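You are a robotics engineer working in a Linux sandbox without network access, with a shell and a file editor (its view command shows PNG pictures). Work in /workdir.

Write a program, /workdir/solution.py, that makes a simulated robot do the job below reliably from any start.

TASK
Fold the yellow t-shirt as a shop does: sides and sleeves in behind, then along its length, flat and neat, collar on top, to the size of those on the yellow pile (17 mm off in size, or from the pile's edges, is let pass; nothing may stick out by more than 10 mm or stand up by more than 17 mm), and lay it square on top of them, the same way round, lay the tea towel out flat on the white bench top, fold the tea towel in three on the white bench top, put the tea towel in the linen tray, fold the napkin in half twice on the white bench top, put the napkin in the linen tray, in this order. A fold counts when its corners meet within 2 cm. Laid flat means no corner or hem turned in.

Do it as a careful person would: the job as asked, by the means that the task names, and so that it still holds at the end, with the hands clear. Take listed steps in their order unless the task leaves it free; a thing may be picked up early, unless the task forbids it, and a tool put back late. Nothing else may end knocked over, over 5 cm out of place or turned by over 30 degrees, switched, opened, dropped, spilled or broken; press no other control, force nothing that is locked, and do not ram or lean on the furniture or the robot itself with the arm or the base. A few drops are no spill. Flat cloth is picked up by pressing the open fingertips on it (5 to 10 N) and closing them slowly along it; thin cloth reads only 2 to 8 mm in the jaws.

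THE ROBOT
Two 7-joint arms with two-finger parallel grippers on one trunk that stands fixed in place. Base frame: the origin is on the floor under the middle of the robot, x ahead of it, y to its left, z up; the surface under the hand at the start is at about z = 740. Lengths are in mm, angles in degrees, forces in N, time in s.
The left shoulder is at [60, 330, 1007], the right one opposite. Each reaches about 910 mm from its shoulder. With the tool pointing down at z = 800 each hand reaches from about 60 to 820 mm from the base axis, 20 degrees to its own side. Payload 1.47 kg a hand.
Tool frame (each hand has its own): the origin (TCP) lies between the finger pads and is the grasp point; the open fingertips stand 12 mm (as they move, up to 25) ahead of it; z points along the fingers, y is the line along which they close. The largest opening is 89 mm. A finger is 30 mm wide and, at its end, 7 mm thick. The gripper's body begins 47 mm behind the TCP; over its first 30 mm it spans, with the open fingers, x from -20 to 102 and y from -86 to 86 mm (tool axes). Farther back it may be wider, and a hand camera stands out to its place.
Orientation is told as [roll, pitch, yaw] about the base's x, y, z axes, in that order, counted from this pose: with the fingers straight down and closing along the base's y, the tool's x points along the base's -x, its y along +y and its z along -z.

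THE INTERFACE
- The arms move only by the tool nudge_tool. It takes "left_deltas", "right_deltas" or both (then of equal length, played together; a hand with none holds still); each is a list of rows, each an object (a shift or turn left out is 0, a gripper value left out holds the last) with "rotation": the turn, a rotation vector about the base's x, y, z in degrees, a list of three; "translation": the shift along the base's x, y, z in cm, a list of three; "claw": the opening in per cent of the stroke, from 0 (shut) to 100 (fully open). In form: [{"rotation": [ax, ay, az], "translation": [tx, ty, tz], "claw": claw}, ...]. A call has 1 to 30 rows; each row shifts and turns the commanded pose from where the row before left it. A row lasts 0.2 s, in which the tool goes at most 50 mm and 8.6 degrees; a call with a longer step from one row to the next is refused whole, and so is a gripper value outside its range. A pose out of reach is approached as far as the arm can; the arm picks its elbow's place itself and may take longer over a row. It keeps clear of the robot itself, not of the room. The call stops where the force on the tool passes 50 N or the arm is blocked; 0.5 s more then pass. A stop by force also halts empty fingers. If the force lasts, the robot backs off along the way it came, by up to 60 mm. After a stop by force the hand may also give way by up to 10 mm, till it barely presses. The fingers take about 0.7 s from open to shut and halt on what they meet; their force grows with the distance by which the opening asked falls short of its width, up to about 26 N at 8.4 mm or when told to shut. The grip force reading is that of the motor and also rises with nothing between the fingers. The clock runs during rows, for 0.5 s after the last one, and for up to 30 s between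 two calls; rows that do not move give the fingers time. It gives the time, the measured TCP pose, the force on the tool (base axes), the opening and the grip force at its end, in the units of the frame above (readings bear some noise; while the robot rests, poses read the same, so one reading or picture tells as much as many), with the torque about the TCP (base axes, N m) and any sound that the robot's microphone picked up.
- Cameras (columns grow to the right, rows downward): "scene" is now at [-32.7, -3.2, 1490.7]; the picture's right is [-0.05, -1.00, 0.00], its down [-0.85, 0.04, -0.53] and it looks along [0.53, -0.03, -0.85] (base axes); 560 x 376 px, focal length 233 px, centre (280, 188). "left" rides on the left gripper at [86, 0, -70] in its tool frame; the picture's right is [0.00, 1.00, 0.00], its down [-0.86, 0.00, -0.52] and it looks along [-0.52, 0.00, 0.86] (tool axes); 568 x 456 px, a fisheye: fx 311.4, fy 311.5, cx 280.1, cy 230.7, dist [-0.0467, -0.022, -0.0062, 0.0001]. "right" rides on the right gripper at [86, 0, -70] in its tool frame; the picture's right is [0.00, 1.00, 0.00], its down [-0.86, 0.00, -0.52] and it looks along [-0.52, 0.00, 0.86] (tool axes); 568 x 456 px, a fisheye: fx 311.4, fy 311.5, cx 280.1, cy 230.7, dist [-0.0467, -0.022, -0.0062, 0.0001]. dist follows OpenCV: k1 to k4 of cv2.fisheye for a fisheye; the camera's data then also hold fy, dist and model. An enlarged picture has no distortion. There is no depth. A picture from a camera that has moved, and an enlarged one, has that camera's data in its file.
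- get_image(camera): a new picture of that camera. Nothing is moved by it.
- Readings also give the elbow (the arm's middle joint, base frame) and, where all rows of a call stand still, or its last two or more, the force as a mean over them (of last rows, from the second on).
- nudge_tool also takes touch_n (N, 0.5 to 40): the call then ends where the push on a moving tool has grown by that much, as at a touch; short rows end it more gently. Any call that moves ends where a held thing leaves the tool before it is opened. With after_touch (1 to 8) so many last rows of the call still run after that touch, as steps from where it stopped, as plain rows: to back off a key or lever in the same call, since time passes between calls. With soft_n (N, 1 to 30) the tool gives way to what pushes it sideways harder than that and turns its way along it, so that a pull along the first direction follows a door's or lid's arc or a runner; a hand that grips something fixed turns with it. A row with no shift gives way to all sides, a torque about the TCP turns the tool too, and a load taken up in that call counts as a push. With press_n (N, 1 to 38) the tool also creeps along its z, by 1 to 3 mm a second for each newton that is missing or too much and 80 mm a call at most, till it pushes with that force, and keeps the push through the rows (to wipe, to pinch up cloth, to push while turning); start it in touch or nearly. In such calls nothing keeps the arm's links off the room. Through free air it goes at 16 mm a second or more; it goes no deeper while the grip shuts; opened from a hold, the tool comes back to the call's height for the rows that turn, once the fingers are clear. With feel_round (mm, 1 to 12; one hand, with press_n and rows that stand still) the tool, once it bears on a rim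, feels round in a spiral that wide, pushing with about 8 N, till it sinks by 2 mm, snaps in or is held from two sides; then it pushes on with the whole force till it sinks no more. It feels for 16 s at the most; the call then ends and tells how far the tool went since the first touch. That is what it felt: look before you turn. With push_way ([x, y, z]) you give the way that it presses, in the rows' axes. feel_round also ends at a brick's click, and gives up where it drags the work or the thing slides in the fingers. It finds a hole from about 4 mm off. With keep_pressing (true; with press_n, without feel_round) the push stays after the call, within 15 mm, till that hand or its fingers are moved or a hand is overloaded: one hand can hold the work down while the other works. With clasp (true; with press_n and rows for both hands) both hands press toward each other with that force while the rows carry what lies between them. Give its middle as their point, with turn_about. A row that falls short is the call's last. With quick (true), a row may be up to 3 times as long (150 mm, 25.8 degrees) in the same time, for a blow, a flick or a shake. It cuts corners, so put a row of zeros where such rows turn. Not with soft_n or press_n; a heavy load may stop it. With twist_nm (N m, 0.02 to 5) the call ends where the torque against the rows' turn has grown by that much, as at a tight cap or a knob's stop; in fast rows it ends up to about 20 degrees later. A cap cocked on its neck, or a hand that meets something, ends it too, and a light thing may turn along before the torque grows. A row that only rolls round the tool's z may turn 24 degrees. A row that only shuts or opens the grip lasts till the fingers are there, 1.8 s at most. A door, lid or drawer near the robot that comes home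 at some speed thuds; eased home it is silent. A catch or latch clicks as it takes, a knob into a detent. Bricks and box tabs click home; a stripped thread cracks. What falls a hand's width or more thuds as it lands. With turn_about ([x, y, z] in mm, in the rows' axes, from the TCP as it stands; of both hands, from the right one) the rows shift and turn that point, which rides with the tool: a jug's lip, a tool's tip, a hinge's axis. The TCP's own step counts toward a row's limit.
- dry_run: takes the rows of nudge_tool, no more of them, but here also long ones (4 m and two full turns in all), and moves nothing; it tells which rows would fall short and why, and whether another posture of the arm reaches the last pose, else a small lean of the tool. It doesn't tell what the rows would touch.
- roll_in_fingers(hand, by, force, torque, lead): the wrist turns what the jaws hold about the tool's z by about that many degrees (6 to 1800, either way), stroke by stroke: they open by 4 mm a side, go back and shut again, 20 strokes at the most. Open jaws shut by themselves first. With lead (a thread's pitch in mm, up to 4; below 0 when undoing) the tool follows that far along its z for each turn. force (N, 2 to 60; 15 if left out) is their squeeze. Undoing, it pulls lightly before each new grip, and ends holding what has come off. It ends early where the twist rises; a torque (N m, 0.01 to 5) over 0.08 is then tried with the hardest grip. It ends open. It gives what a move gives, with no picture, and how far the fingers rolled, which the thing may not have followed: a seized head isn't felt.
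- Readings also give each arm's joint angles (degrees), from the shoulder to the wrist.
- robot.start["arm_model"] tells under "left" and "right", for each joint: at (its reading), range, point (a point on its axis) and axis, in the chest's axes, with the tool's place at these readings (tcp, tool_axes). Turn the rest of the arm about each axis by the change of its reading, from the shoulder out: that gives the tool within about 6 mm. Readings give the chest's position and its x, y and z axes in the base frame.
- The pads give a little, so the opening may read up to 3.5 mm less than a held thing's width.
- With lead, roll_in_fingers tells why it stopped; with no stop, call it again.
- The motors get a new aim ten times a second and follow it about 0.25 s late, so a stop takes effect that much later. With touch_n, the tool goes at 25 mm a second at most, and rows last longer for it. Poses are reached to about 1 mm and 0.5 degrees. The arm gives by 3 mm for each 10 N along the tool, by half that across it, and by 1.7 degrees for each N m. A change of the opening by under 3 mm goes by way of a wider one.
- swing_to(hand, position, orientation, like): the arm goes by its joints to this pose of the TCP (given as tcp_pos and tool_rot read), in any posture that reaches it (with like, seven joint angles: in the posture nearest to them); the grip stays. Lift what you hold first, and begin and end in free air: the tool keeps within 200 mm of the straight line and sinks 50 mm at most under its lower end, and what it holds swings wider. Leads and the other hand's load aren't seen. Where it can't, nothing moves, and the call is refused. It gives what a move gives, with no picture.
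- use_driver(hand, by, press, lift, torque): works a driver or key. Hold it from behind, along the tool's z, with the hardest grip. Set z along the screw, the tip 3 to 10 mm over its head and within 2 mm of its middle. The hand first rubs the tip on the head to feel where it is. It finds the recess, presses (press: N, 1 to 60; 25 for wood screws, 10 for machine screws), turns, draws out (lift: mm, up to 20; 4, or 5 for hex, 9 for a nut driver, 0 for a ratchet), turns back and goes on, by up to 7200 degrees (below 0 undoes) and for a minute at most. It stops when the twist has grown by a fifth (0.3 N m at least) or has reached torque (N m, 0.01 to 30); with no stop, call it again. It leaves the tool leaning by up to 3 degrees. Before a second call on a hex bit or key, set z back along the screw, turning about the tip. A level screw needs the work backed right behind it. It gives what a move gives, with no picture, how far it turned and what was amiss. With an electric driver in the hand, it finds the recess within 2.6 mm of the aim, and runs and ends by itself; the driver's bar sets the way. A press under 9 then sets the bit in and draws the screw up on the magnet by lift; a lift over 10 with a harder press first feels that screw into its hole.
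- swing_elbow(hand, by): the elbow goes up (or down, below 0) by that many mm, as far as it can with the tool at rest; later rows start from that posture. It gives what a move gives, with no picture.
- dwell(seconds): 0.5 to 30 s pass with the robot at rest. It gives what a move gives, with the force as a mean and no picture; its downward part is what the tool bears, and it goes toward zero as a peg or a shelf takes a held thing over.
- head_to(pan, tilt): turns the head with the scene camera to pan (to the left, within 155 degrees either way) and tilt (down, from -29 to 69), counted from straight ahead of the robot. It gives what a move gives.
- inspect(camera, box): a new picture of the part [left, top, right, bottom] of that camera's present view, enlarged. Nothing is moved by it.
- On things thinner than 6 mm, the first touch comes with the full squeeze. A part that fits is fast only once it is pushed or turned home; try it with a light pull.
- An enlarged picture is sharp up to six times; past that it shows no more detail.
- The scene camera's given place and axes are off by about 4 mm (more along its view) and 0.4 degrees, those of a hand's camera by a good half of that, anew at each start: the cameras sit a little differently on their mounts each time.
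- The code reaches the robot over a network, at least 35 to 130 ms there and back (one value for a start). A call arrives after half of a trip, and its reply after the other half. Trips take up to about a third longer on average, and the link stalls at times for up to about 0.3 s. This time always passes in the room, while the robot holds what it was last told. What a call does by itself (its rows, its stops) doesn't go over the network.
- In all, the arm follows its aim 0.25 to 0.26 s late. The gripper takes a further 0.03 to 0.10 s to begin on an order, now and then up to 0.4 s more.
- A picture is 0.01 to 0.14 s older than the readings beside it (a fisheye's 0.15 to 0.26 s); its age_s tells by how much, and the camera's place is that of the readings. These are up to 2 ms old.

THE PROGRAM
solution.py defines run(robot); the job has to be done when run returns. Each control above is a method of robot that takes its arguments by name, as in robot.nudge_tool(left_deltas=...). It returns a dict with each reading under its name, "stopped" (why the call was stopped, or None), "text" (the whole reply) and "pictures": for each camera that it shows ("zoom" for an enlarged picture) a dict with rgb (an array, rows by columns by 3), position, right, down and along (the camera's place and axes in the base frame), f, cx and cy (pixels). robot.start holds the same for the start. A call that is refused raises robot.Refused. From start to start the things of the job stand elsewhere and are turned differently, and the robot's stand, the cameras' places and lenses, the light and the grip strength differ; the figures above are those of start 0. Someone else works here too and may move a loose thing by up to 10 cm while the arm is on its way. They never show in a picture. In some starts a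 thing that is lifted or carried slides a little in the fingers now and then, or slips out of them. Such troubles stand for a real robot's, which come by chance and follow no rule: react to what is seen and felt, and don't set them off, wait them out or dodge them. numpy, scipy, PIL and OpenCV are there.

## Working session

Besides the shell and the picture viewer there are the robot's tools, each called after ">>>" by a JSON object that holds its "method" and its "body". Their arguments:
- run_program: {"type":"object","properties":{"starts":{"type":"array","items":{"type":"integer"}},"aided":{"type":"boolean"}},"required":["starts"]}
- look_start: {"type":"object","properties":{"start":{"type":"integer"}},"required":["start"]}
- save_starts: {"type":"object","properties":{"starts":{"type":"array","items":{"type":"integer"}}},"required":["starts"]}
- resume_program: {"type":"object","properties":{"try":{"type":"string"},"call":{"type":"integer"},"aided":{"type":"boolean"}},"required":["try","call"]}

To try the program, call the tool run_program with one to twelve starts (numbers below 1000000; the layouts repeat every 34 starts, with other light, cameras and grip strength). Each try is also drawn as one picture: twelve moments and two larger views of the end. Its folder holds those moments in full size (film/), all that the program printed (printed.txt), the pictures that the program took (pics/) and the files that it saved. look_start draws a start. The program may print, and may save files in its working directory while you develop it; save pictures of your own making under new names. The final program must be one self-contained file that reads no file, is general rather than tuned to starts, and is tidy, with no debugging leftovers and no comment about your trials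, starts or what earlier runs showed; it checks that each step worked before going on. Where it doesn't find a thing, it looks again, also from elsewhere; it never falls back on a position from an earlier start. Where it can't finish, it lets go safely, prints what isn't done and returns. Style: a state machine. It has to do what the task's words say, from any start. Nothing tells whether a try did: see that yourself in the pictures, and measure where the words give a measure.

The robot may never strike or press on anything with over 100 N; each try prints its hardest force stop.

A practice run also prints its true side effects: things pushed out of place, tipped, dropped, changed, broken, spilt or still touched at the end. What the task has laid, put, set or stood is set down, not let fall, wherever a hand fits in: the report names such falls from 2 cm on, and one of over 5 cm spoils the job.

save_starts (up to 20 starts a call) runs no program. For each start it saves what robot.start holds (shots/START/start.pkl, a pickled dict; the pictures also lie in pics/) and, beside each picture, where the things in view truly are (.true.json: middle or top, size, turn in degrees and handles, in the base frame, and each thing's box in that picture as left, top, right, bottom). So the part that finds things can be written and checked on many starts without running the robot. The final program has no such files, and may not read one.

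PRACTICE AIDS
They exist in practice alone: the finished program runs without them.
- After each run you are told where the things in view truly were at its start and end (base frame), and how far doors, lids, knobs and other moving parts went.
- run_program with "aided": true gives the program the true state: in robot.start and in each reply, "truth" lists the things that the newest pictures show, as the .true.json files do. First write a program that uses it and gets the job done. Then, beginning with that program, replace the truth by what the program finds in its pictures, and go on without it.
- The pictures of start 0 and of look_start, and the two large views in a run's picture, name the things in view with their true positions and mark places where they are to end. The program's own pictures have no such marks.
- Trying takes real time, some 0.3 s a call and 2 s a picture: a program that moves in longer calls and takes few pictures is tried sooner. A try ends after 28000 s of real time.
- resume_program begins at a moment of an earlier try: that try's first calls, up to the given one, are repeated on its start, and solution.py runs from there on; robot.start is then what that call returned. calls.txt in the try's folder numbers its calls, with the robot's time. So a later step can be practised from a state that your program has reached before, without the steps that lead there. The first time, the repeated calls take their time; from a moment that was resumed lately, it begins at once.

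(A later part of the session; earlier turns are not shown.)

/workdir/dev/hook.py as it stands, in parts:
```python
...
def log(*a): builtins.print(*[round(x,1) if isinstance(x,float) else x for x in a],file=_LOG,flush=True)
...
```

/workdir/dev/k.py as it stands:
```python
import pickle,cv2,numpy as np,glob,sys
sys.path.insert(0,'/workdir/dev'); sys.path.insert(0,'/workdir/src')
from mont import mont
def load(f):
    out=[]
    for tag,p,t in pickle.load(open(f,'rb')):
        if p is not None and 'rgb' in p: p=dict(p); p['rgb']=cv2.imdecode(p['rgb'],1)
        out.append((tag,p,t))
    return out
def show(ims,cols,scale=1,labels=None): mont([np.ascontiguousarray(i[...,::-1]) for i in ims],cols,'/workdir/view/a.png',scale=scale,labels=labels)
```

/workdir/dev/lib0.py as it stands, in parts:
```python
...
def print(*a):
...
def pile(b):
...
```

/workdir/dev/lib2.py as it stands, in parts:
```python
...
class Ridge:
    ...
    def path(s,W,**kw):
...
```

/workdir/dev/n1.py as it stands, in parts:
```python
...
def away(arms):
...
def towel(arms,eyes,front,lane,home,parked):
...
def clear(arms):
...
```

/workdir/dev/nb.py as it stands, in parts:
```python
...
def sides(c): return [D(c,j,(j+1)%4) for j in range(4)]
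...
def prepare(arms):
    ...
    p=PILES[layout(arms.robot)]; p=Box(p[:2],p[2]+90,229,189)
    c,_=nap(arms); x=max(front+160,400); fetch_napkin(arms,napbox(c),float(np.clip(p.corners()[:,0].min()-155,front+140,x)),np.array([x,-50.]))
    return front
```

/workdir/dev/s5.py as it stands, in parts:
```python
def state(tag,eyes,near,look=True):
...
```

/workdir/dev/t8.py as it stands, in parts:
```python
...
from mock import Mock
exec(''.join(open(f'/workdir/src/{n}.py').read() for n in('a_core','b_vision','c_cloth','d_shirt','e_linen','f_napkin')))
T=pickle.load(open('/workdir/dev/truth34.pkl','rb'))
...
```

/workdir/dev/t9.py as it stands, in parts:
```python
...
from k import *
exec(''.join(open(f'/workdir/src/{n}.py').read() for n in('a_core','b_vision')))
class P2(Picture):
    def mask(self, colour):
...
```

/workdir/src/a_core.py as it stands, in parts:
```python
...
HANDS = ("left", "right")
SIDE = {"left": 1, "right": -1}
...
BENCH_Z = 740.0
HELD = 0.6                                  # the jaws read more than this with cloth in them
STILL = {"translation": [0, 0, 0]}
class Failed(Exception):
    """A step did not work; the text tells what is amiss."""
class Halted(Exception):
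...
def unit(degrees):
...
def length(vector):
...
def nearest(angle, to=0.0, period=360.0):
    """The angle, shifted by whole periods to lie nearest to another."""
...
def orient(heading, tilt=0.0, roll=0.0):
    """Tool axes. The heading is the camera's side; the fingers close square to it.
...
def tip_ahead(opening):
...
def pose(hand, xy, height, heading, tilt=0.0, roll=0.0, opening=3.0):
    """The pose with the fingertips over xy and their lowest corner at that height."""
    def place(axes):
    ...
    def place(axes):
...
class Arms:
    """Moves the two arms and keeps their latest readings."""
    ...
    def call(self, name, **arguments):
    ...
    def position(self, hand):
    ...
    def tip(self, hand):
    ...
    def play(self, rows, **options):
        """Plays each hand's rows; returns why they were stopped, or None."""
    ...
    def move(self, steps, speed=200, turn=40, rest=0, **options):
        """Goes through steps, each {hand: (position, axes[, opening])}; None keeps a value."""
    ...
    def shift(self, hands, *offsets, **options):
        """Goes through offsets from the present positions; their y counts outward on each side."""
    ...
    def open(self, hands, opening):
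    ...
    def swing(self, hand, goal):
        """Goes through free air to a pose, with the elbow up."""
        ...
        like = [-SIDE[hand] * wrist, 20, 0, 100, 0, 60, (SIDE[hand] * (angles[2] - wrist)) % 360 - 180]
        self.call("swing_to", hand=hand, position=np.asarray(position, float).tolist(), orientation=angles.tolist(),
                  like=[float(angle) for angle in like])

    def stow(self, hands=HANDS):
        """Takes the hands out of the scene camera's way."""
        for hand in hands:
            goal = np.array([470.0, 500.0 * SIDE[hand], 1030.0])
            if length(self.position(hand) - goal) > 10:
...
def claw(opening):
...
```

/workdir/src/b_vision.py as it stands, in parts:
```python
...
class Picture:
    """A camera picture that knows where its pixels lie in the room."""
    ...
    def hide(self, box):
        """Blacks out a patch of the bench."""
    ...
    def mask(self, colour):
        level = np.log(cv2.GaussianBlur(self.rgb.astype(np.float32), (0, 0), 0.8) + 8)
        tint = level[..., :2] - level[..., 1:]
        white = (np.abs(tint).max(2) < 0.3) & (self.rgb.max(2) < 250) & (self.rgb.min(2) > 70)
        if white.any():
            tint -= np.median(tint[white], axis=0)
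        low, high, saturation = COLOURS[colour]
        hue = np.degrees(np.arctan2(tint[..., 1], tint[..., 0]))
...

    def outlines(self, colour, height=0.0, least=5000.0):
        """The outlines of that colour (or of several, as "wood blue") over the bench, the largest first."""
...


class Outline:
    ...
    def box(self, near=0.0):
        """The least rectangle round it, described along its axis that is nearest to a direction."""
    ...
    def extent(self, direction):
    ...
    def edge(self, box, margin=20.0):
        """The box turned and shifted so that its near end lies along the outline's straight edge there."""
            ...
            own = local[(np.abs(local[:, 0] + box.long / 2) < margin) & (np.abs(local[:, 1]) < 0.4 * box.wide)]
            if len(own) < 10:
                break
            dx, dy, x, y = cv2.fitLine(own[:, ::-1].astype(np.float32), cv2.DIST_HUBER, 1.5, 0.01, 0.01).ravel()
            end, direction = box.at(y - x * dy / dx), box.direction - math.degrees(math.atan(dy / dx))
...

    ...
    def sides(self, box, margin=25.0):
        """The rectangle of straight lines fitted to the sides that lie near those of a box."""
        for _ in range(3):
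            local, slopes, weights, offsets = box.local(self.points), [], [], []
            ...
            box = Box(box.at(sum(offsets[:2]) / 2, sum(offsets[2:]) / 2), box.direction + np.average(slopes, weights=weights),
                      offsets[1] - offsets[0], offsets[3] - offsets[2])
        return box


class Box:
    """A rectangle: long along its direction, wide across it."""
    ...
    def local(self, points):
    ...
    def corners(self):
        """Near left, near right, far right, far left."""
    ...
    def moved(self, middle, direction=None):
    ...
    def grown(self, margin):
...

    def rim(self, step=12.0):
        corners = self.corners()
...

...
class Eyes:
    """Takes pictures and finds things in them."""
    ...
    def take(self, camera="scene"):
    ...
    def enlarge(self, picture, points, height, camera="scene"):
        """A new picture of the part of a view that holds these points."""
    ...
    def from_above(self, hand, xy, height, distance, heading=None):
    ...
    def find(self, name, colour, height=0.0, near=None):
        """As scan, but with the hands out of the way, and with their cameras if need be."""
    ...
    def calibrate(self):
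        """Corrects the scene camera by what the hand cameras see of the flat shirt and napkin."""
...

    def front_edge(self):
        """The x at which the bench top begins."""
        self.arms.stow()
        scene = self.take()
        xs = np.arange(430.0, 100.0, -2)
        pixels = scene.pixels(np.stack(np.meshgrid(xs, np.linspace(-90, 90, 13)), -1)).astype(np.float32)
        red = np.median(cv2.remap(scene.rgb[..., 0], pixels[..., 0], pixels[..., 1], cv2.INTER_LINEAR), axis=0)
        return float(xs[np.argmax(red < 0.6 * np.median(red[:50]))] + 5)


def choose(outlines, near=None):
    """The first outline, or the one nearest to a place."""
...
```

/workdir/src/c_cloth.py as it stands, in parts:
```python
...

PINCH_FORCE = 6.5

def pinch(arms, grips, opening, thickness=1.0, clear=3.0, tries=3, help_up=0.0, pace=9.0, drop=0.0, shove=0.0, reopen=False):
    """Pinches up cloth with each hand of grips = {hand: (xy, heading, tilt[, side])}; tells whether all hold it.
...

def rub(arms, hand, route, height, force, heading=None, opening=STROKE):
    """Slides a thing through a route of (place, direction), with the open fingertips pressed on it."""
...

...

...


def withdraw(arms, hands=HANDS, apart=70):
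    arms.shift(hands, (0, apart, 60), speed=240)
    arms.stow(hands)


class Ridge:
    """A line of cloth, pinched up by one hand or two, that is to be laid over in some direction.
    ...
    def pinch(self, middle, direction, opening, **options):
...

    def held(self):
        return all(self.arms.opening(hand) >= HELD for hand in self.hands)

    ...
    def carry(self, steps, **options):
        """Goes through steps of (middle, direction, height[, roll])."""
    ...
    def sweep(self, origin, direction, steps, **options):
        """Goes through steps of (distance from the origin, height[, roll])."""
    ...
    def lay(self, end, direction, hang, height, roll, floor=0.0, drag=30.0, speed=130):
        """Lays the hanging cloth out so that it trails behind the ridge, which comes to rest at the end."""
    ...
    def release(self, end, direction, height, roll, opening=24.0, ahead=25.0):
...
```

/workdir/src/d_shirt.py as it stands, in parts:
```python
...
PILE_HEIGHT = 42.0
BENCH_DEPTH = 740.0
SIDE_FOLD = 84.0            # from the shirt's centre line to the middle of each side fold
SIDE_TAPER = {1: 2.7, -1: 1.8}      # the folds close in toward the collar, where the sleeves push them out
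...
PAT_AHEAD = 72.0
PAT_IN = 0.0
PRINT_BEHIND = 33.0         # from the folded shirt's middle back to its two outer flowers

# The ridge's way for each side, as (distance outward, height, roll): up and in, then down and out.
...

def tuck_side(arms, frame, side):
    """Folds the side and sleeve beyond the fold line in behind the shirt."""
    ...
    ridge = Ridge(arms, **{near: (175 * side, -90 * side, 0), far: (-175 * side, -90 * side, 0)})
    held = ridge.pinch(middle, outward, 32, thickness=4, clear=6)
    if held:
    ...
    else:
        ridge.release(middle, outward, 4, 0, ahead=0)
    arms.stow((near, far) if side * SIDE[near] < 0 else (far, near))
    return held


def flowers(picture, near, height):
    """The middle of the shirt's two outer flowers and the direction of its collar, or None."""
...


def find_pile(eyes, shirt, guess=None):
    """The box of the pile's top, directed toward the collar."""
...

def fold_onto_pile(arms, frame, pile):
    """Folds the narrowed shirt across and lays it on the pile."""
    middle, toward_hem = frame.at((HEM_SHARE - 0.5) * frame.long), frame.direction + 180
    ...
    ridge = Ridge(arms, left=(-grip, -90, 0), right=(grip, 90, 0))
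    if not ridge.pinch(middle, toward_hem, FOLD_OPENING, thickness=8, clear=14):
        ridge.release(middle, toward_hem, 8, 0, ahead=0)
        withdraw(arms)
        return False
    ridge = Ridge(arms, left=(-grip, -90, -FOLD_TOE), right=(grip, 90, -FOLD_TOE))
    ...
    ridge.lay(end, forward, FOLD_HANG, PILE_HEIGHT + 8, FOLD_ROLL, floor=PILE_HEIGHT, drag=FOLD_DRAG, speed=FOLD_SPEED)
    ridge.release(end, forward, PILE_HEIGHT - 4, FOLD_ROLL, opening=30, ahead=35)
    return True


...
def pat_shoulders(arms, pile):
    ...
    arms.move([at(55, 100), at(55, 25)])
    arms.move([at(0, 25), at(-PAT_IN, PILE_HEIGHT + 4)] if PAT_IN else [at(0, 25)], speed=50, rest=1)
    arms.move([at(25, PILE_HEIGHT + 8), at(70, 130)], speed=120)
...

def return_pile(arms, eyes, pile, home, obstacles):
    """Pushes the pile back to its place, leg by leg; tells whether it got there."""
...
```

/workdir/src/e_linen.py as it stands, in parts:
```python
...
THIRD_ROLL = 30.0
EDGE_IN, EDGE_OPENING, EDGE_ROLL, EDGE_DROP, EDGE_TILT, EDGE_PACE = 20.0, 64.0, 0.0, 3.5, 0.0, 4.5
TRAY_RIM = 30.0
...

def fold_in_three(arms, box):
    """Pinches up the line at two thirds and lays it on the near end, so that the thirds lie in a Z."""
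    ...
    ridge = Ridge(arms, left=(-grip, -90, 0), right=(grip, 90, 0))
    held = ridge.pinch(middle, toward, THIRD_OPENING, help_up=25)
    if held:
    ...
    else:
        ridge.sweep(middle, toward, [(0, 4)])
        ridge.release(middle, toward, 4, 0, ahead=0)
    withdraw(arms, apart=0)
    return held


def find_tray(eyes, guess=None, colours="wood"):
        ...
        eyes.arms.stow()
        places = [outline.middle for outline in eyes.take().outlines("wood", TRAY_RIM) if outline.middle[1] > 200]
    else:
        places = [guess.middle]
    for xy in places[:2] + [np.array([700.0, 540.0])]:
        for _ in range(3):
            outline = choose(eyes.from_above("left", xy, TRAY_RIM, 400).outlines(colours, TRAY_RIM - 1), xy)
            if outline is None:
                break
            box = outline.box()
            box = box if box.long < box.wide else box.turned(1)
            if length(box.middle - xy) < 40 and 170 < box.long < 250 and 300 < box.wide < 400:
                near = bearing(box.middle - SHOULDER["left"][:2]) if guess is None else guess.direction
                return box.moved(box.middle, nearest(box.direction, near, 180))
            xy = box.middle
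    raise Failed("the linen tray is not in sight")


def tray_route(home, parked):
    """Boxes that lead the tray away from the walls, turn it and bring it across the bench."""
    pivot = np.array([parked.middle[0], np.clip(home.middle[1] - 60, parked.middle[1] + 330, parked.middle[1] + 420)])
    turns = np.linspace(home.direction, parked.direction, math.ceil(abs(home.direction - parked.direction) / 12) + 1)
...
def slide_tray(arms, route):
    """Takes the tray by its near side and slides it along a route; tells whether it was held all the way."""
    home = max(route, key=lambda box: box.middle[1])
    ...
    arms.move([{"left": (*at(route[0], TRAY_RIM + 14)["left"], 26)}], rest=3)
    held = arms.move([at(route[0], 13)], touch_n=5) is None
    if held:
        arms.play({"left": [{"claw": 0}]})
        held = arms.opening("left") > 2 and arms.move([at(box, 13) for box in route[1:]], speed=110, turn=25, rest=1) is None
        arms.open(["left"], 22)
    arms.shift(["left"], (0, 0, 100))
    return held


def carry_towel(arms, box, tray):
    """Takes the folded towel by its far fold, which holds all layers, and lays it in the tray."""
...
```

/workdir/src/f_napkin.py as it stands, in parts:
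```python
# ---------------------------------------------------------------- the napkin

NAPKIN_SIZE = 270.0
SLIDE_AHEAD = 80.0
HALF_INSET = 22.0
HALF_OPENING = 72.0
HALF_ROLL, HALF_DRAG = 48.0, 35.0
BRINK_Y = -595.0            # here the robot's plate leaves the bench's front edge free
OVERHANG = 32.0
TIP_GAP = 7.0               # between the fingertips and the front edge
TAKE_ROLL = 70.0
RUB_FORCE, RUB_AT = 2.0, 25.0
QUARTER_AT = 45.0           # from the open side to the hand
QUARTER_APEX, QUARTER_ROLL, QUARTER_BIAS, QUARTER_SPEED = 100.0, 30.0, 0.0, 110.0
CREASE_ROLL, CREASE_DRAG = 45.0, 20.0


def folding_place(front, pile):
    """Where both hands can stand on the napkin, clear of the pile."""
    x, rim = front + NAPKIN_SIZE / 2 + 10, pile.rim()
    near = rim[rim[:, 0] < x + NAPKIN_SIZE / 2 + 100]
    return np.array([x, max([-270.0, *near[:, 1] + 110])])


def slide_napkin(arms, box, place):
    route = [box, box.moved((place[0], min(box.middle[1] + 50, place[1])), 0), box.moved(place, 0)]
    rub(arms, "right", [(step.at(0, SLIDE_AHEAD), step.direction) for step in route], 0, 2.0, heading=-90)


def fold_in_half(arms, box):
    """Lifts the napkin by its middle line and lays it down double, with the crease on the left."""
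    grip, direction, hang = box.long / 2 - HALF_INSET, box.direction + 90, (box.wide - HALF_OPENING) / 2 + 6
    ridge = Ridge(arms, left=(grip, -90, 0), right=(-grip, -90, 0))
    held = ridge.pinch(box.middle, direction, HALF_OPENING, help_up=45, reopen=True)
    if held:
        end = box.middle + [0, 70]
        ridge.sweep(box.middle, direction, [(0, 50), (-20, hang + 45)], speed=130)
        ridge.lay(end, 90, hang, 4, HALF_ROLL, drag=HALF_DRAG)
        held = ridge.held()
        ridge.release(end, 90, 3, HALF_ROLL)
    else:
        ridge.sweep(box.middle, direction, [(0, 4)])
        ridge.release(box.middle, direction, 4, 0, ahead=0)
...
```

```bash
cd /workdir; cp -r src keep/src_r33; python3 - <<'E'
import re
def sub(f,a,b,n=1):
    s=open(f).read(); assert s.count(a)>=1,(f,a[:60]); open(f,'w').write(s.replace(a,b) if n==0 else s.replace(a,b,n))
A,B,C,Dd,Ee,F=[f'src/{n}.py' for n in('a_core','b_vision','c_cloth','d_shirt','e_linen','f_napkin')]
# ---- core
sub(A,'''        self.call("swing_to", hand=hand, position=np.asarray(position, float).tolist(), orientation=angles.tolist(),
                  like=[float(angle) for angle in like])

    def stow(self, hands=HANDS):
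        """Takes the hands out of the scene camera's way."""
        for hand in hands:
''','''        for _ in range(3):
            try:
                self.call("swing_to", hand=hand, position=np.asarray(position, float).tolist(), orientation=angles.tolist(),
                          like=[float(angle) for angle in like])
            except self.robot.Refused:
                self.move([{hand: (np.maximum((self.position(hand) + position) / 2, [330, -900, BENCH_Z + 200]),)}])
                continue
            if length(self.position(hand) - position) < 30:
                return
            self.shift([hand], (0, 0, 80))
        raise Failed(f"the {hand} hand cannot get to where it is needed")

    def stow(self, hands=None):
        """Takes the hands out of the scene camera's way, the one farther out on its own side first."""
        for hand in hands or sorted(HANDS, key=lambda hand: -SIDE[hand] * self.position(hand)[1]):
''')
# ---- vision
sub(B,'''        level = np.log(cv2.GaussianBlur(self.rgb.astype(np.float32), (0, 0), 0.8) + 8)
        tint = level[..., :2] - level[..., 1:]
        white = (np.abs(tint).max(2) < 0.3) & (self.rgb.max(2) < 250) & (self.rgb.min(2) > 70)
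        if white.any():
            tint -= np.median(tint[white], axis=0)
''','''        """The pixels of that colour, judged against the palest part of the picture."""
        smooth = cv2.GaussianBlur(self.rgb.astype(np.float32), (0, 0), 0.8)
        level, paleness = np.log(smooth + 8), smooth.min(2)
        tint = level[..., :2] - level[..., 1:]
        tint -= np.median(tint[paleness >= np.percentile(paleness, 85)], axis=0)
''')
sub(B,'''    def front_edge(self):
        """The x at which the bench top begins."""
        self.arms.stow()
        scene = self.take()
        xs = np.arange(430.0, 100.0, -2)
        pixels = scene.pixels(np.stack(np.meshgrid(xs, np.linspace(-90, 90, 13)), -1)).astype(np.float32)
        red = np.median(cv2.remap(scene.rgb[..., 0], pixels[..., 0], pixels[..., 1], cv2.INTER_LINEAR), axis=0)
        return float(xs[np.argmax(red < 0.6 * np.median(red[:50]))] + 5)
''','''    def guard(self, name, colour, box):
        """A check, for when the hands have arrived, that a thing still lies where it does now."""
        scene = self.take()
        known = cv2.dilate(scene.mask(colour), np.ones((7, 7), np.uint8))
        watched = cv2.fillPoly(np.zeros_like(known), [scene.pixels(box.grown(60).rim()).round().astype(np.int32)], 1) > known

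        def check():
            if np.count_nonzero(cv2.erode(self.take().mask(colour) * watched, np.ones((3, 3), np.uint8))) > 80:
                raise Failed(f"the {name} has been moved")
        return check
''')
sub(B,'''    def outlines(self, colour, height=0.0, least=5000.0):''','''    def front_edge(self, ys, far, near):
        """The x at which the pale bench top ends above the dark plate, searched along these ys."""
        xs = np.arange(far, near, -1.0)
        pixels = self.pixels(np.stack(np.meshgrid(xs, ys), -1)).astype(np.float32)
        red = np.median(cv2.remap(self.rgb[..., 0], pixels[..., 0], pixels[..., 1], cv2.INTER_LINEAR), axis=0)
        return float(xs[np.argmax(red < 0.7 * np.median(red[:len(xs) // 4]))])

    def outlines(self, colour, height=0.0, least=5000.0):''')
E
cat > dev/t11.py <<'E'
import sys,os; sys.path.insert(0,'/workdir/dev')
from k import *
exec(''.join(open(f'/workdir/src/{n}.py').read() for n in('a_core','b_vision')))
def prof(P,ys,far,near):
    xs=np.arange(far,near,-1.0); px=P.pixels(np.stack(np.meshgrid(xs,ys),-1)).astype(np.float32)
    return xs,np.median(cv2.remap(P.rgb[...,0],px[...,0],px[...,1],cv2.INTER_LINEAR),axis=0)
for f in sorted(glob.glob('keep/r32/*.pkl')):
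    K=load(f); E=[t for _,p,tr in K if tr and p for t in tr if t['name']=='white bench top'][0]['top'][0]-378; o=[]
    for tag,p,tr in K:
        if tag=='nap:s' and not o: o.append(('s',round(Picture(p).front_edge(np.linspace(-90,90,13),430,100)-E)))
        if tag in('brink:r','brink2:r'):
            P=Picture(p); o.append(round(P.front_edge(np.linspace(-470,-420,11),E+40,E-30)-E)); last=P
    print(f[9:-4],E,o, prof(last,np.linspace(-470,-420,11),E+12,E-14)[1][::2].astype(int).tolist() if len(o)>1 else '')
E
python3 dev/t11.py
```

```text
0 187.0 [('s', -3), -1, -4] [226, 226, 226, 227, 227, 228, 234, 206, 130, 79, 85, 84, 84]
10 187.0 [('s', 5)] 
12 187.0 [('s', -6)] 
18 187.0 [('s', -3), 1, 1, 0] [203, 203, 204, 204, 207, 211, 109, 47, 48, 49, 41, 44, 67]
2 187.0 [('s', 3), -1, -3] [163, 165, 166, 168, 171, 174, 169, 116, 55, 48, 53, 57, 58]
23 187.0 [('s', -7), -2, -2] [203, 204, 205, 206, 207, 212, 198, 113, 71, 78, 76, 63, 60]
28 187.0 [('s', 1), -1, 0] [211, 211, 212, 211, 214, 211, 144, 65, 65, 65, 65, 65, 64]
29 187.0 [('s', -1), 0, -1] [198, 198, 198, 199, 201, 204, 181, 82, 57, 55, 55, 63, 62]
31 287.0 [('s', -5), 0, 0] [211, 211, 212, 211, 213, 211, 144, 75, 71, 73, 70, 66, 65]
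32 237.0 [('s', -15)] 
7 187.0 [('s', -2), -2, -1] [178, 178, 178, 179, 181, 185, 164, 75, 58, 58, 59, 66, 64]
9 187.0 [('s', -13), -2, -1, -2] [241, 241, 241, 241, 242, 244, 217, 129, 61, 62, 74, 74, 74]
```

```bash
cd /workdir; python3 - <<'E'
def sub(f,a,b):
    s=open(f).read(); assert s.count(a)==1,(f,a[:60],s.count(a)); open(f,'w').write(s.replace(a,b))
def cut(f,a,b,new=''):
    s=open(f).read(); i=s.index(a); j=s.index(b,i) if b else len(s); open(f,'w').write(s[:i]+new+s[j:])
A,B,C,Dd,Ee,F=[f'src/{n}.py' for n in('a_core','b_vision','c_cloth','d_shirt','e_linen','f_napkin')]
cut(C,'PINCH_FORCE = 6.5','def rub(','''def pinch(arms, grips, opening, thickness=1.0, clear=3.0, force=6.5, pace=9.0, drop=0.0, help_up=0.0, enough=HELD, guard=None):
    """Pinches up cloth with each hand of grips = {hand: (xy, heading, tilt[, side])}; tells whether all hold it.

    The jaws close by pace a row and try again while they read less than enough. At the edge of a stack, the
    finger on that side (1 is the right) stays lower by drop. Where only one hand holds, it rises by help_up,
    so that the other finds a wrinkle to take.
    """
    def at(hand, height, width):
        xy, heading, tilt, side = (*grips[hand], 0)[:4]
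        return pose(hand, xy, height, heading, tilt, side * math.degrees(math.asin(drop / max(width + 7, 20))), opening)

    def above(height):
        return {hand: (*at(hand, height, opening), opening) for hand in grips}

    def closing(hand, wide):
        widths = np.linspace(wide, 5 + 0.6 * thickness, max(1, round((wide - 4) / pace)) + 1)
        poses = [at(hand, 0, width) for width in widths]
        return [{"translation": [*(after[0] - before[0])[:2] / 10, -0.01], "claw": claw(width),
                 "rotation": Rotation.from_matrix(after[1] @ before[1].T).as_rotvec(degrees=True).tolist()}
                for before, after, width in zip(poses, poses[1:], widths[1:])] + [{"translation": [0, 0, -0.01]}]

    for hand, goal in above(70).items():
        if length(arms.position(hand) - goal[0]) > 120:
            arms.swing(hand, goal)
    arms.move([above(70)], rest=2)
    if guard:
        guard()
    for tries_left in (2, 1, 0):
        arms.move([above(thickness + clear)], speed=130, rest=2)
        if arms.play({hand: [STILL] * (6 + int(clear // 3)) + closing(hand, opening) for hand in grips}, press_n=force):
            wide = max(arms.opening(hand) for hand in grips)
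            arms.play({hand: [STILL] * 4 + closing(hand, wide) for hand in grips}, press_n=force)
        arms.play({hand: [STILL, {"claw": 0}, STILL] for hand in grips}, press_n=2.5)
        holding = [hand for hand in grips if arms.opening(hand) >= (enough if tries_left else HELD)]
        grips = {hand: grip for hand, grip in grips.items() if hand not in holding}
        if not grips:
            return True
        arms.move([{hand: (arms.position(hand) + [0, 0, 6], None, 22) for hand in grips}], rest=1)
        if holding and help_up and tries_left:
            arms.shift(holding, (0, 0, help_up), speed=100)
            help_up, opening = 0, min(opening, 44)
        arms.move([above(35)], rest=2)
    return False


''')
sub(C,'''def withdraw(arms, hands=HANDS, apart=70):
    arms.shift(hands, (0, apart, 60), speed=240)
    arms.stow(hands)
''','''def withdraw(arms, apart=70):
    arms.shift(HANDS, (0, apart, 60), speed=240)
    arms.stow()
''')
sub(C,'''    def held(self):''','''    def abandon(self, middle, direction, height):
        """Lets go of a ridge that not every hand has caught."""
        self.carry([(middle, direction, height)])
        self.release(middle, direction, height, 0, ahead=0)

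    def held(self):''')
# ---- shirt
sub(Dd,'BENCH_DEPTH = 740.0\n','')
sub(Dd,'PAT_IN = 0.0\nPRINT_BEHIND = 33.0         # from the folded shirt\'s middle back to its two outer flowers\n','')
cut(Dd,'def flowers(','def find_pile(')
sub(Dd,'[at(0, 25), at(-PAT_IN, PILE_HEIGHT + 4)] if PAT_IN else [at(0, 25)]','[at(0, 25)]')
sub(Dd,'def tuck_side(arms, frame, side):','def tuck_side(arms, frame, side, guard):')
sub(Dd,'32, thickness=4, clear=6)','32, thickness=4, clear=6, guard=guard)')
sub(Dd,'''        ridge.release(middle, outward, 4, 0, ahead=0)
    arms.stow((near, far) if side * SIDE[near] < 0 else (far, near))
    return held
''','''        ridge.abandon(middle, outward, 4)
    arms.stow((near, far) if side * SIDE[near] < 0 else (far, near))
''')
sub(Dd,'def fold_onto_pile(arms, frame, pile):\n    """Folds the narrowed shirt across and lays it on the pile."""','def fold_onto_pile(arms, frame, pile, guard):\n    """Folds the narrowed shirt across and lays it on the pile; tells whether it was held all the way."""')
sub(Dd,'''thickness=8, clear=14):
        ridge.release(middle, toward_hem, 8, 0, ahead=0)
        withdraw(arms)
''','''thickness=8, clear=14, guard=guard):
        ridge.abandon(middle, toward_hem, 8)
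''')
sub(Dd,'''    ridge.release(end, forward, PILE_HEIGHT - 4, FOLD_ROLL, opening=30, ahead=35)
    return True
''','''    held = ridge.held()
    ridge.release(end, forward, PILE_HEIGHT - 4, FOLD_ROLL, opening=30, ahead=35)
    return held
''')
sub(Dd,'''def find_pile(eyes, shirt, guess=None):''','''def narrowed_frame(outline):
    """The box of the shirt with both sides folded in."""
    box = outline.sides(outline.box())
    whole = outline.extent(box.direction)
    return Box(box.at(box.local(whole.middle)[0]), box.direction, whole.long, box.wide)


def find_pile(eyes, shirt, guess=None):''')
cut(Dd,'def return_pile(',None,'''def next_leg(pile, home, obstacles):
    """The box to which the pile is pushed next on its way home."""
    goals = [home.moved(home.middle + [ahead, 0]) for ahead in (0, 8, 16, 24)]
    goal = next((goal for goal in goals if room(goal, obstacles) > 30), goals[-1])
    return next((box for box in route_home(pile, goal, obstacles) if length(box.middle - pile.middle) > 14), None)


''')
sub(B,'''    def rim(self, step=12.0):''','''    def near(self, other, distance, angle):
        return length(self.middle - other.middle) < distance and abs(nearest(self.direction - other.direction, 0, 180)) < angle

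    def measures(self, long, wide):
        """Tells whether its size lies in these ranges."""
        return long[0] < self.long < long[1] and wide[0] < self.wide < wide[1]

    def rim(self, step=12.0):''')
sub(B,'''        """The rectangle of straight lines fitted to the sides that lie near those of a box."""
        for _ in range(3):''','''        """The rectangle of straight lines fitted to the sides that lie near those of a box, else that box."""
        rough = box
        for _ in range(3):''')
sub(B,'''                if len(own) < 10:
                    return box
''','''                if len(own) < 10:
                    return rough
''')
sub(B,'''                      offsets[1] - offsets[0], offsets[3] - offsets[2])
        return box
''','''                      offsets[1] - offsets[0], offsets[3] - offsets[2])
        return box if box.near(rough, margin, 12) else rough
''')
# ---- linen
sub(Ee,'EDGE_IN, EDGE_OPENING, EDGE_ROLL, EDGE_DROP, EDGE_TILT, EDGE_PACE = 20.0, 64.0, 0.0, 3.5, 0.0, 4.5','EDGE_IN, EDGE_OPENING, EDGE_DROP, EDGE_FORCE = 14.0, 68.0, 3.5, 6.5')
sub(Ee,'def fold_in_three(arms, box):','def fold_in_three(arms, box, guard):')
sub(Ee,'THIRD_OPENING, help_up=25)','THIRD_OPENING, help_up=25, guard=guard)')
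sub(Ee,'''        ridge.sweep(middle, toward, [(0, 4)])
        ridge.release(middle, toward, 4, 0, ahead=0)
    withdraw(arms, apart=0)
    return held
''','''        ridge.abandon(middle, toward, 4)
    withdraw(arms, apart=0)
''')
cut(Ee,'def carry_towel(',None,'''def carry_towel(arms, box, tray, guard):
    """Takes the folded towel by its far fold, which holds all layers, and lays it in the tray."""
    spot, hang = box.at(box.long / 2 - EDGE_IN), box.long - EDGE_IN - EDGE_OPENING / 2
    grip = box.wide / 2 - THIRD_INSET - 3
    ridge = Ridge(arms, left=(grip, 90, 0), right=(-grip, -90, 0))
    if ridge.pinch(spot, box.direction, EDGE_OPENING, thickness=2, clear=10, force=EDGE_FORCE, pace=4.5, drop=EDGE_DROP,
                   enough=3.0, guard=guard):
        end = tray.at(hang + 20 - box.long / 2)
        ridge.sweep(spot, box.direction, [(-10, 50), (-40, hang + 45)], speed=130)
        ridge.lay(end, tray.direction, hang, 11, 0, floor=10, drag=20, speed=100)
        ridge.release(end, tray.direction, 10, 0, ahead=25)
    else:
        ridge.abandon(spot, box.direction, 5)
    withdraw(arms)


''')
sub(Ee,'''        places = [outline.middle for outline in eyes.take().outlines("wood", TRAY_RIM) if outline.middle[1] > 200]
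    else:
        places = [guess.middle]
    for xy in places[:2] + [np.array([700.0, 540.0])]:
''','''        places = [outline.middle for outline in eyes.take().outlines("wood", TRAY_RIM) if outline.middle[1] > 200][:2]
    else:
        places = [guess.middle]
    for xy in places + [np.array([700.0, 540.0]), np.array([700.0, 200.0])]:
''')
sub(Ee,'''    """Takes the tray by its near side and slides it along a route; tells whether it was held all the way."""''','''    """Takes the tray by its near side and slides it along a route."""''')
sub(Ee,'''    held = arms.move([at(route[0], 13)], touch_n=5) is None
    if held:
        arms.play({"left": [{"claw": 0}]})
        held = arms.opening("left") > 2 and arms.move([at(box, 13) for box in route[1:]], speed=110, turn=25, rest=1) is None
        arms.open(["left"], 22)
    arms.shift(["left"], (0, 0, 100))
    return held
''','''    if arms.move([at(route[0], 13)], touch_n=5) is None:
        arms.play({"left": [{"claw": 0}]})
        if arms.opening("left") > 2:
            arms.move([at(box, 13) for box in route[1:]], speed=110, turn=25, rest=1)
        arms.open(["left"], 22)
    arms.shift(["left"], (0, 0, 100))
''')
open(F,'w').write('''# ---------------------------------------------------------------- the napkin

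NAPKIN_SIZE = 270.0
SLIDE_AHEAD = 80.0
HALF_INSET = 22.0
HALF_OPENING, HALF_FORCE, HALF_PACE = 78.0, 8.0, 11.0
HALF_ROLL, HALF_DRAG = 48.0, 35.0
BRINK_Y = -595.0            # here the robot's plate leaves the bench's front edge free
OVERHANG = 23.0
TIP_GAP = 1.0               # between the fingertips and the front edge
TAKE_ROLL = 70.0
RUB_FORCE, RUB_AT = 3.0, 25.0
QUARTER_AT = 45.0           # from the open side to the hand
QUARTER_APEX, QUARTER_ROLL, QUARTER_SHORT = 95.0, 35.0, 6.0
CREASE_ROLL, CREASE_DRAG, CREASE_ASIDE = 40.0, 55.0, 30.0


def folding_place(front, pile):
    """Where both hands can stand on the napkin, clear of the pile."""
    x, rim = front + NAPKIN_SIZE / 2 + 12, pile.rim()
    near = rim[rim[:, 0] < x + NAPKIN_SIZE / 2 + 100]
    return Box((x, max([-270.0, *near[:, 1] + 110])), 0, NAPKIN_SIZE, NAPKIN_SIZE)


def slide_napkin(arms, box, place):
    route = [box, place.moved((place.middle[0], min(box.middle[1] + 50, place.middle[1]))), place]
    rub(arms, "right", [(step.at(0, SLIDE_AHEAD), step.direction) for step in route], 0, 2.0, heading=-90)


def fold_in_half(arms, box, guard):
    """Lifts the napkin by its middle line and lays it down double, with the crease on the left."""
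    grip, direction, hang = box.long / 2 - HALF_INSET, box.direction + 90, (box.wide - HALF_OPENING) / 2 + 6
    ridge = Ridge(arms, left=(grip, -90, 0), right=(-grip, -90, 0))
    if ridge.pinch(box.middle, direction, HALF_OPENING, force=HALF_FORCE, pace=HALF_PACE, help_up=45, guard=guard):
        end = box.middle + [0, 70]
        ridge.sweep(box.middle, direction, [(0, 50), (-20, hang + 45)], speed=130)
        ridge.lay(end, 90, hang, 4, HALF_ROLL, drag=HALF_DRAG)
        ridge.release(end, 90, 3, HALF_ROLL)
    else:
        ridge.abandon(box.middle, direction, 4)
    withdraw(arms, apart=0)


def at_brink(box, front):
    """The box moved to where its near end sticks out over the bench's front edge."""
    return box.moved((front - OVERHANG + box.long / 2, BRINK_Y), 0)


def slide_to_brink(arms, box, end):
    end = end.moved(end.at(3 * np.sign(end.local(box.middle)[0]) * -1))
    if box.long > 1.5 * box.wide:
        route = [box, end.moved((box.middle[0], BRINK_Y + 80)), end] if box.middle[1] > BRINK_Y + 100 else [box, end]
        rub(arms, "right", [(step.at(-10, RUB_AT - box.wide / 2), step.direction) for step in route], 2, RUB_FORCE, heading=-90)
    else:
        rub(arms, "right", [(step.at(OVERHANG + 30 - box.long / 2), step.direction) for step in (box, end)], 12, RUB_FORCE,
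            heading=0, opening=box.wide - 45)


def take_overhang(arms, box, front, left, height):
    """Takes the end that sticks out between level jaws; gives the fingertips' place."""
    end = box.at(-box.long / 2, left)
    spot = end + unit(box.direction) * (front - TIP_GAP - end[0])
    axes = orient(box.direction - 90, 0, TAKE_ROLL)

    def at(back, up):
        return {"right": (np.r_[spot - unit(box.direction) * back, BENCH_Z + height + up] - axes[:, 2] * tip_ahead(10), axes, 48)}

    arms.swing("right", at(55, 120)["right"])
    arms.move([at(55, 0)], rest=1)
    arms.move([at(8, 0)], speed=100)
    arms.move([at(0, 0)], touch_n=4)
    arms.play({"right": [{"claw": claw(width), "translation": [0, 0, 0.001]} for width in (36, 26, 16, 9)] + [{"claw": 0}, STILL]})
    if arms.opening("right") < HELD:
        arms.open(["right"], 48)
        arms.move([at(55, 0), at(55, 120)])
        raise Failed("the napkin's end was not caught")
    return arms.tip("right")[:2]


def fold_over(arms, box, front):
    """Turns the near end of the halved napkin over onto its far end."""
    spot = take_overhang(arms, box, front, QUARTER_AT - box.wide / 2, 0)
    way = -2 * box.local(spot)[0] - QUARTER_SHORT
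    ridge = Ridge(arms, right=(0, -90, 0))
    ridge.sweep(spot, box.direction, [(0.02 * way, 12, 10 - TAKE_ROLL), (0.13 * way, 45, -30), (0.42 * way, QUARTER_APEX, -5),
                                      (0.7 * way, 0.8 * QUARTER_APEX, QUARTER_ROLL / 2), (0.92 * way, 35, QUARTER_ROLL),
                                      (way, 7, QUARTER_ROLL)], speed=110)
    ridge.release(spot + unit(box.direction) * way, box.direction, 6, QUARTER_ROLL)


def carry_napkin(arms, box, front, tray, floor=12.0):
    """Takes the folded napkin by its second crease, which holds all layers, and lays it on the towel."""
    spot = take_overhang(arms, box, front, 0, 2)
    hang = box.long / 2 - box.local(spot)[0]
    ridge, end, toward = Ridge(arms, right=(0, 90, 0)), tray.at(0, box.long / 2 - hang - CREASE_ASIDE), tray.direction - 90
    ridge.sweep(spot, box.direction + 180, [(-5, 20, TAKE_ROLL - 10), (-50, 90, 35), (-130, hang + 130, 20)], speed=130)
    ridge.sweep(end, toward, [(-hang, hang + 130, 20)], speed=170)
    ridge.lay(end, toward, hang, floor + 5, CREASE_ROLL, floor=floor, drag=CREASE_DRAG, speed=100)
    ridge.release(end, toward, floor + 4, CREASE_ROLL, opening=32)


''')
E
cat > src/g_job.py <<'E'
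# ---------------------------------------------------------------- the state machine

# state: (tries, next state, state after a failed try or None for the same one, what is not done without it)
PLAN = {
    "survey": (2, "tuck_left", None, "look over the bench"),
    "tuck_left": (3, "tuck_right", None, "fold the t-shirt's left side in"),
    "tuck_right": (3, "fetch_pile", None, "fold the t-shirt's right side in"),
    "fetch_pile": (3, "fold_shirt", None, None),
    "fold_shirt": (2, "pat_shirt", None, "fold the t-shirt across onto the pile"),
    "pat_shirt": (2, "return_pile", None, "square the t-shirt on the pile"),
    "return_pile": (2, "spread_towel", None, "put the pile back"),
    "spread_towel": (5, "fold_towel", None, "lay the tea towel out flat"),
    "fold_towel": (3, "fetch_tray", "spread_towel", "fold the tea towel in three"),
    "fetch_tray": (3, "stow_towel", None, None),
    "stow_towel": (2, "fetch_napkin", None, "put the tea towel in the tray"),
    "fetch_napkin": (3, "halve_napkin", None, None),
    "halve_napkin": (3, "quarter_napkin", "fetch_napkin", "fold the napkin in half"),
    "quarter_napkin": (3, "stow_napkin", None, "fold the napkin in half again"),
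    "stow_napkin": (3, "return_tray", None, "put the napkin in the tray"),
    "return_tray": (3, None, None, "put the tray back"),
}


class Job:
    """Each state looks, acts and checks its work; it raises Failed where that did not do."""

    def __init__(self, robot):
        self.arms = Arms(robot)
        self.eyes = Eyes(self.arms)
        self.tries = dict.fromkeys(PLAN, 0)
        self.state = "survey"
        self.done, self.away, self.flaws = set(), [], []
        self.front = self.body = self.lane = None
        self.pile = self.pile_home = self.tray = self.tray_home = self.towel = self.napkin = None

    def run(self):
        given_up = False
        while self.state:
            tries, following, again, _ = PLAN[self.state]
            self.tries[self.state] += 1
            try:
                getattr(self, self.state)()
                self.done.add(self.state)
            except (Failed, self.arms.robot.Refused) as trouble:
                print(f"{self.state}: {trouble}")
                self.let_go()
                following = again or self.state
                if self.tries[self.state] >= tries or self.tries[following] >= PLAN[following][0]:
                    given_up = True
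            if given_up:
                following = self.away.pop() if self.away else None
            self.state = following

    def report(self):
        undone = [plan[3] for state, plan in PLAN.items() if plan[3] and state not in self.done
                  and (not state.startswith("return") or self.tries[state.replace("return", "fetch")])]
        print("Not done: " + "; ".join(undone) + "." if undone else "All steps are done.")
        for flaw in self.flaws:
            print(f"Not neat: {flaw}.")

    def let_go(self):
        """Sets down what a hand still holds, and lifts the hands clear."""
        for hand in HANDS:
            if HELD <= self.arms.opening(hand) < 16:
                self.arms.shift([hand], (0, 0, min(0, BENCH_Z + 80 - self.arms.tip(hand)[2])))
                self.arms.shift([hand], (0, 0, min(0, BENCH_Z + 8 - self.arms.tip(hand)[2])), touch_n=4)
                self.arms.open([hand], 40)
            self.arms.shift([hand], (0, 0, max(0, BENCH_Z + 150 - self.arms.position(hand)[2])))

    def guard(self, name, colour, box):
        return self.eyes.guard(name, colour, box) if self.tries[self.state] == 1 else None

    def note(self, good, flaw):
        if not good:
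            self.flaws.append(flaw)

    def survey(self):
        self.arms.stow()
        self.arms.call("head_to", pan=0, tilt=58)
        self.eyes.calibrate()
        self.body = shirt_frame(self.eyes.find("t-shirt", "yellow", 2)).wide
        rough = self.eyes.take().front_edge(np.linspace(-90, 90, 13), 430, 100)
        picture = self.eyes.from_above("right", np.array([rough + 110, BRINK_Y]), 0, 300)
        self.front = picture.front_edge(np.linspace(-470, -420, 11), rough + 40, rough - 30)

    # ---- the t-shirt

    def tuck(self, side):
        before = shirt_frame(self.eyes.find("t-shirt", "yellow", 3 - side))
        if not before.measures((400, 500), (self.body - 25, self.body + 25) if side > 0 else (200, self.body)):
            raise Failed("the t-shirt does not lie straight")
        frame = Box(before.at(0, (self.body - before.wide) / 2), before.direction, before.long, self.body)
        tuck_side(self.arms, frame, side, self.guard("t-shirt", "yellow", frame))
        if shirt_frame(self.eyes.find("t-shirt", "yellow", 5)).wide > before.wide - 35:
            raise Failed("the t-shirt's side is not folded in")

    def tuck_left(self):
        self.tuck(1)

    def tuck_right(self):
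        self.tuck(-1)

    def fetch_pile(self):
        """Draws the pile to where both hands reach over it."""
        shirt = self.eyes.find("t-shirt", "yellow", 7)
        obstacles = np.r_[self.eyes.find("napkin", "pink").points[::4], shirt.points[::4]]
        self.pile = find_pile(self.eyes, shirt.box(), self.pile)
        if self.pile_home is None:
            self.pile_home = self.pile
            self.away.append("return_pile")
        route = route_out(self.pile, obstacles)
        for _ in range(2):
            draw_pile(self.arms, route)
            self.pile = find_pile(self.eyes, shirt.box(), route[-1])
            if self.pile.near(route[-1], 12, 5):
                return
            route = [self.pile, route[-1]]
        if not self.pile.near(route[-1], 30, 12):
            raise Failed("the pile has not come within reach")

    def fold_shirt(self):
        self.arms.stow()
        scene = self.eyes.take()
        picture = self.eyes.enlarge(scene, self.shirt.grown(110).corners(), 7)
        picture.hide(self.pile.grown(12))
        outline = choose(picture.outlines("yellow", 7), self.shirt.middle)
        if outline is None or not narrowed_frame(outline).measures((400, 500), (140, 230)):
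            raise Failed("the t-shirt does not lie straight")
        frame = narrowed_frame(outline)
        held = fold_onto_pile(self.arms, frame, self.pile, self.guard("t-shirt", "yellow", frame))
        if not held:
            raise Failed("the t-shirt was not held")

    def pat_shirt(self):
        pass
E
echo
```

```text
(no output)
```

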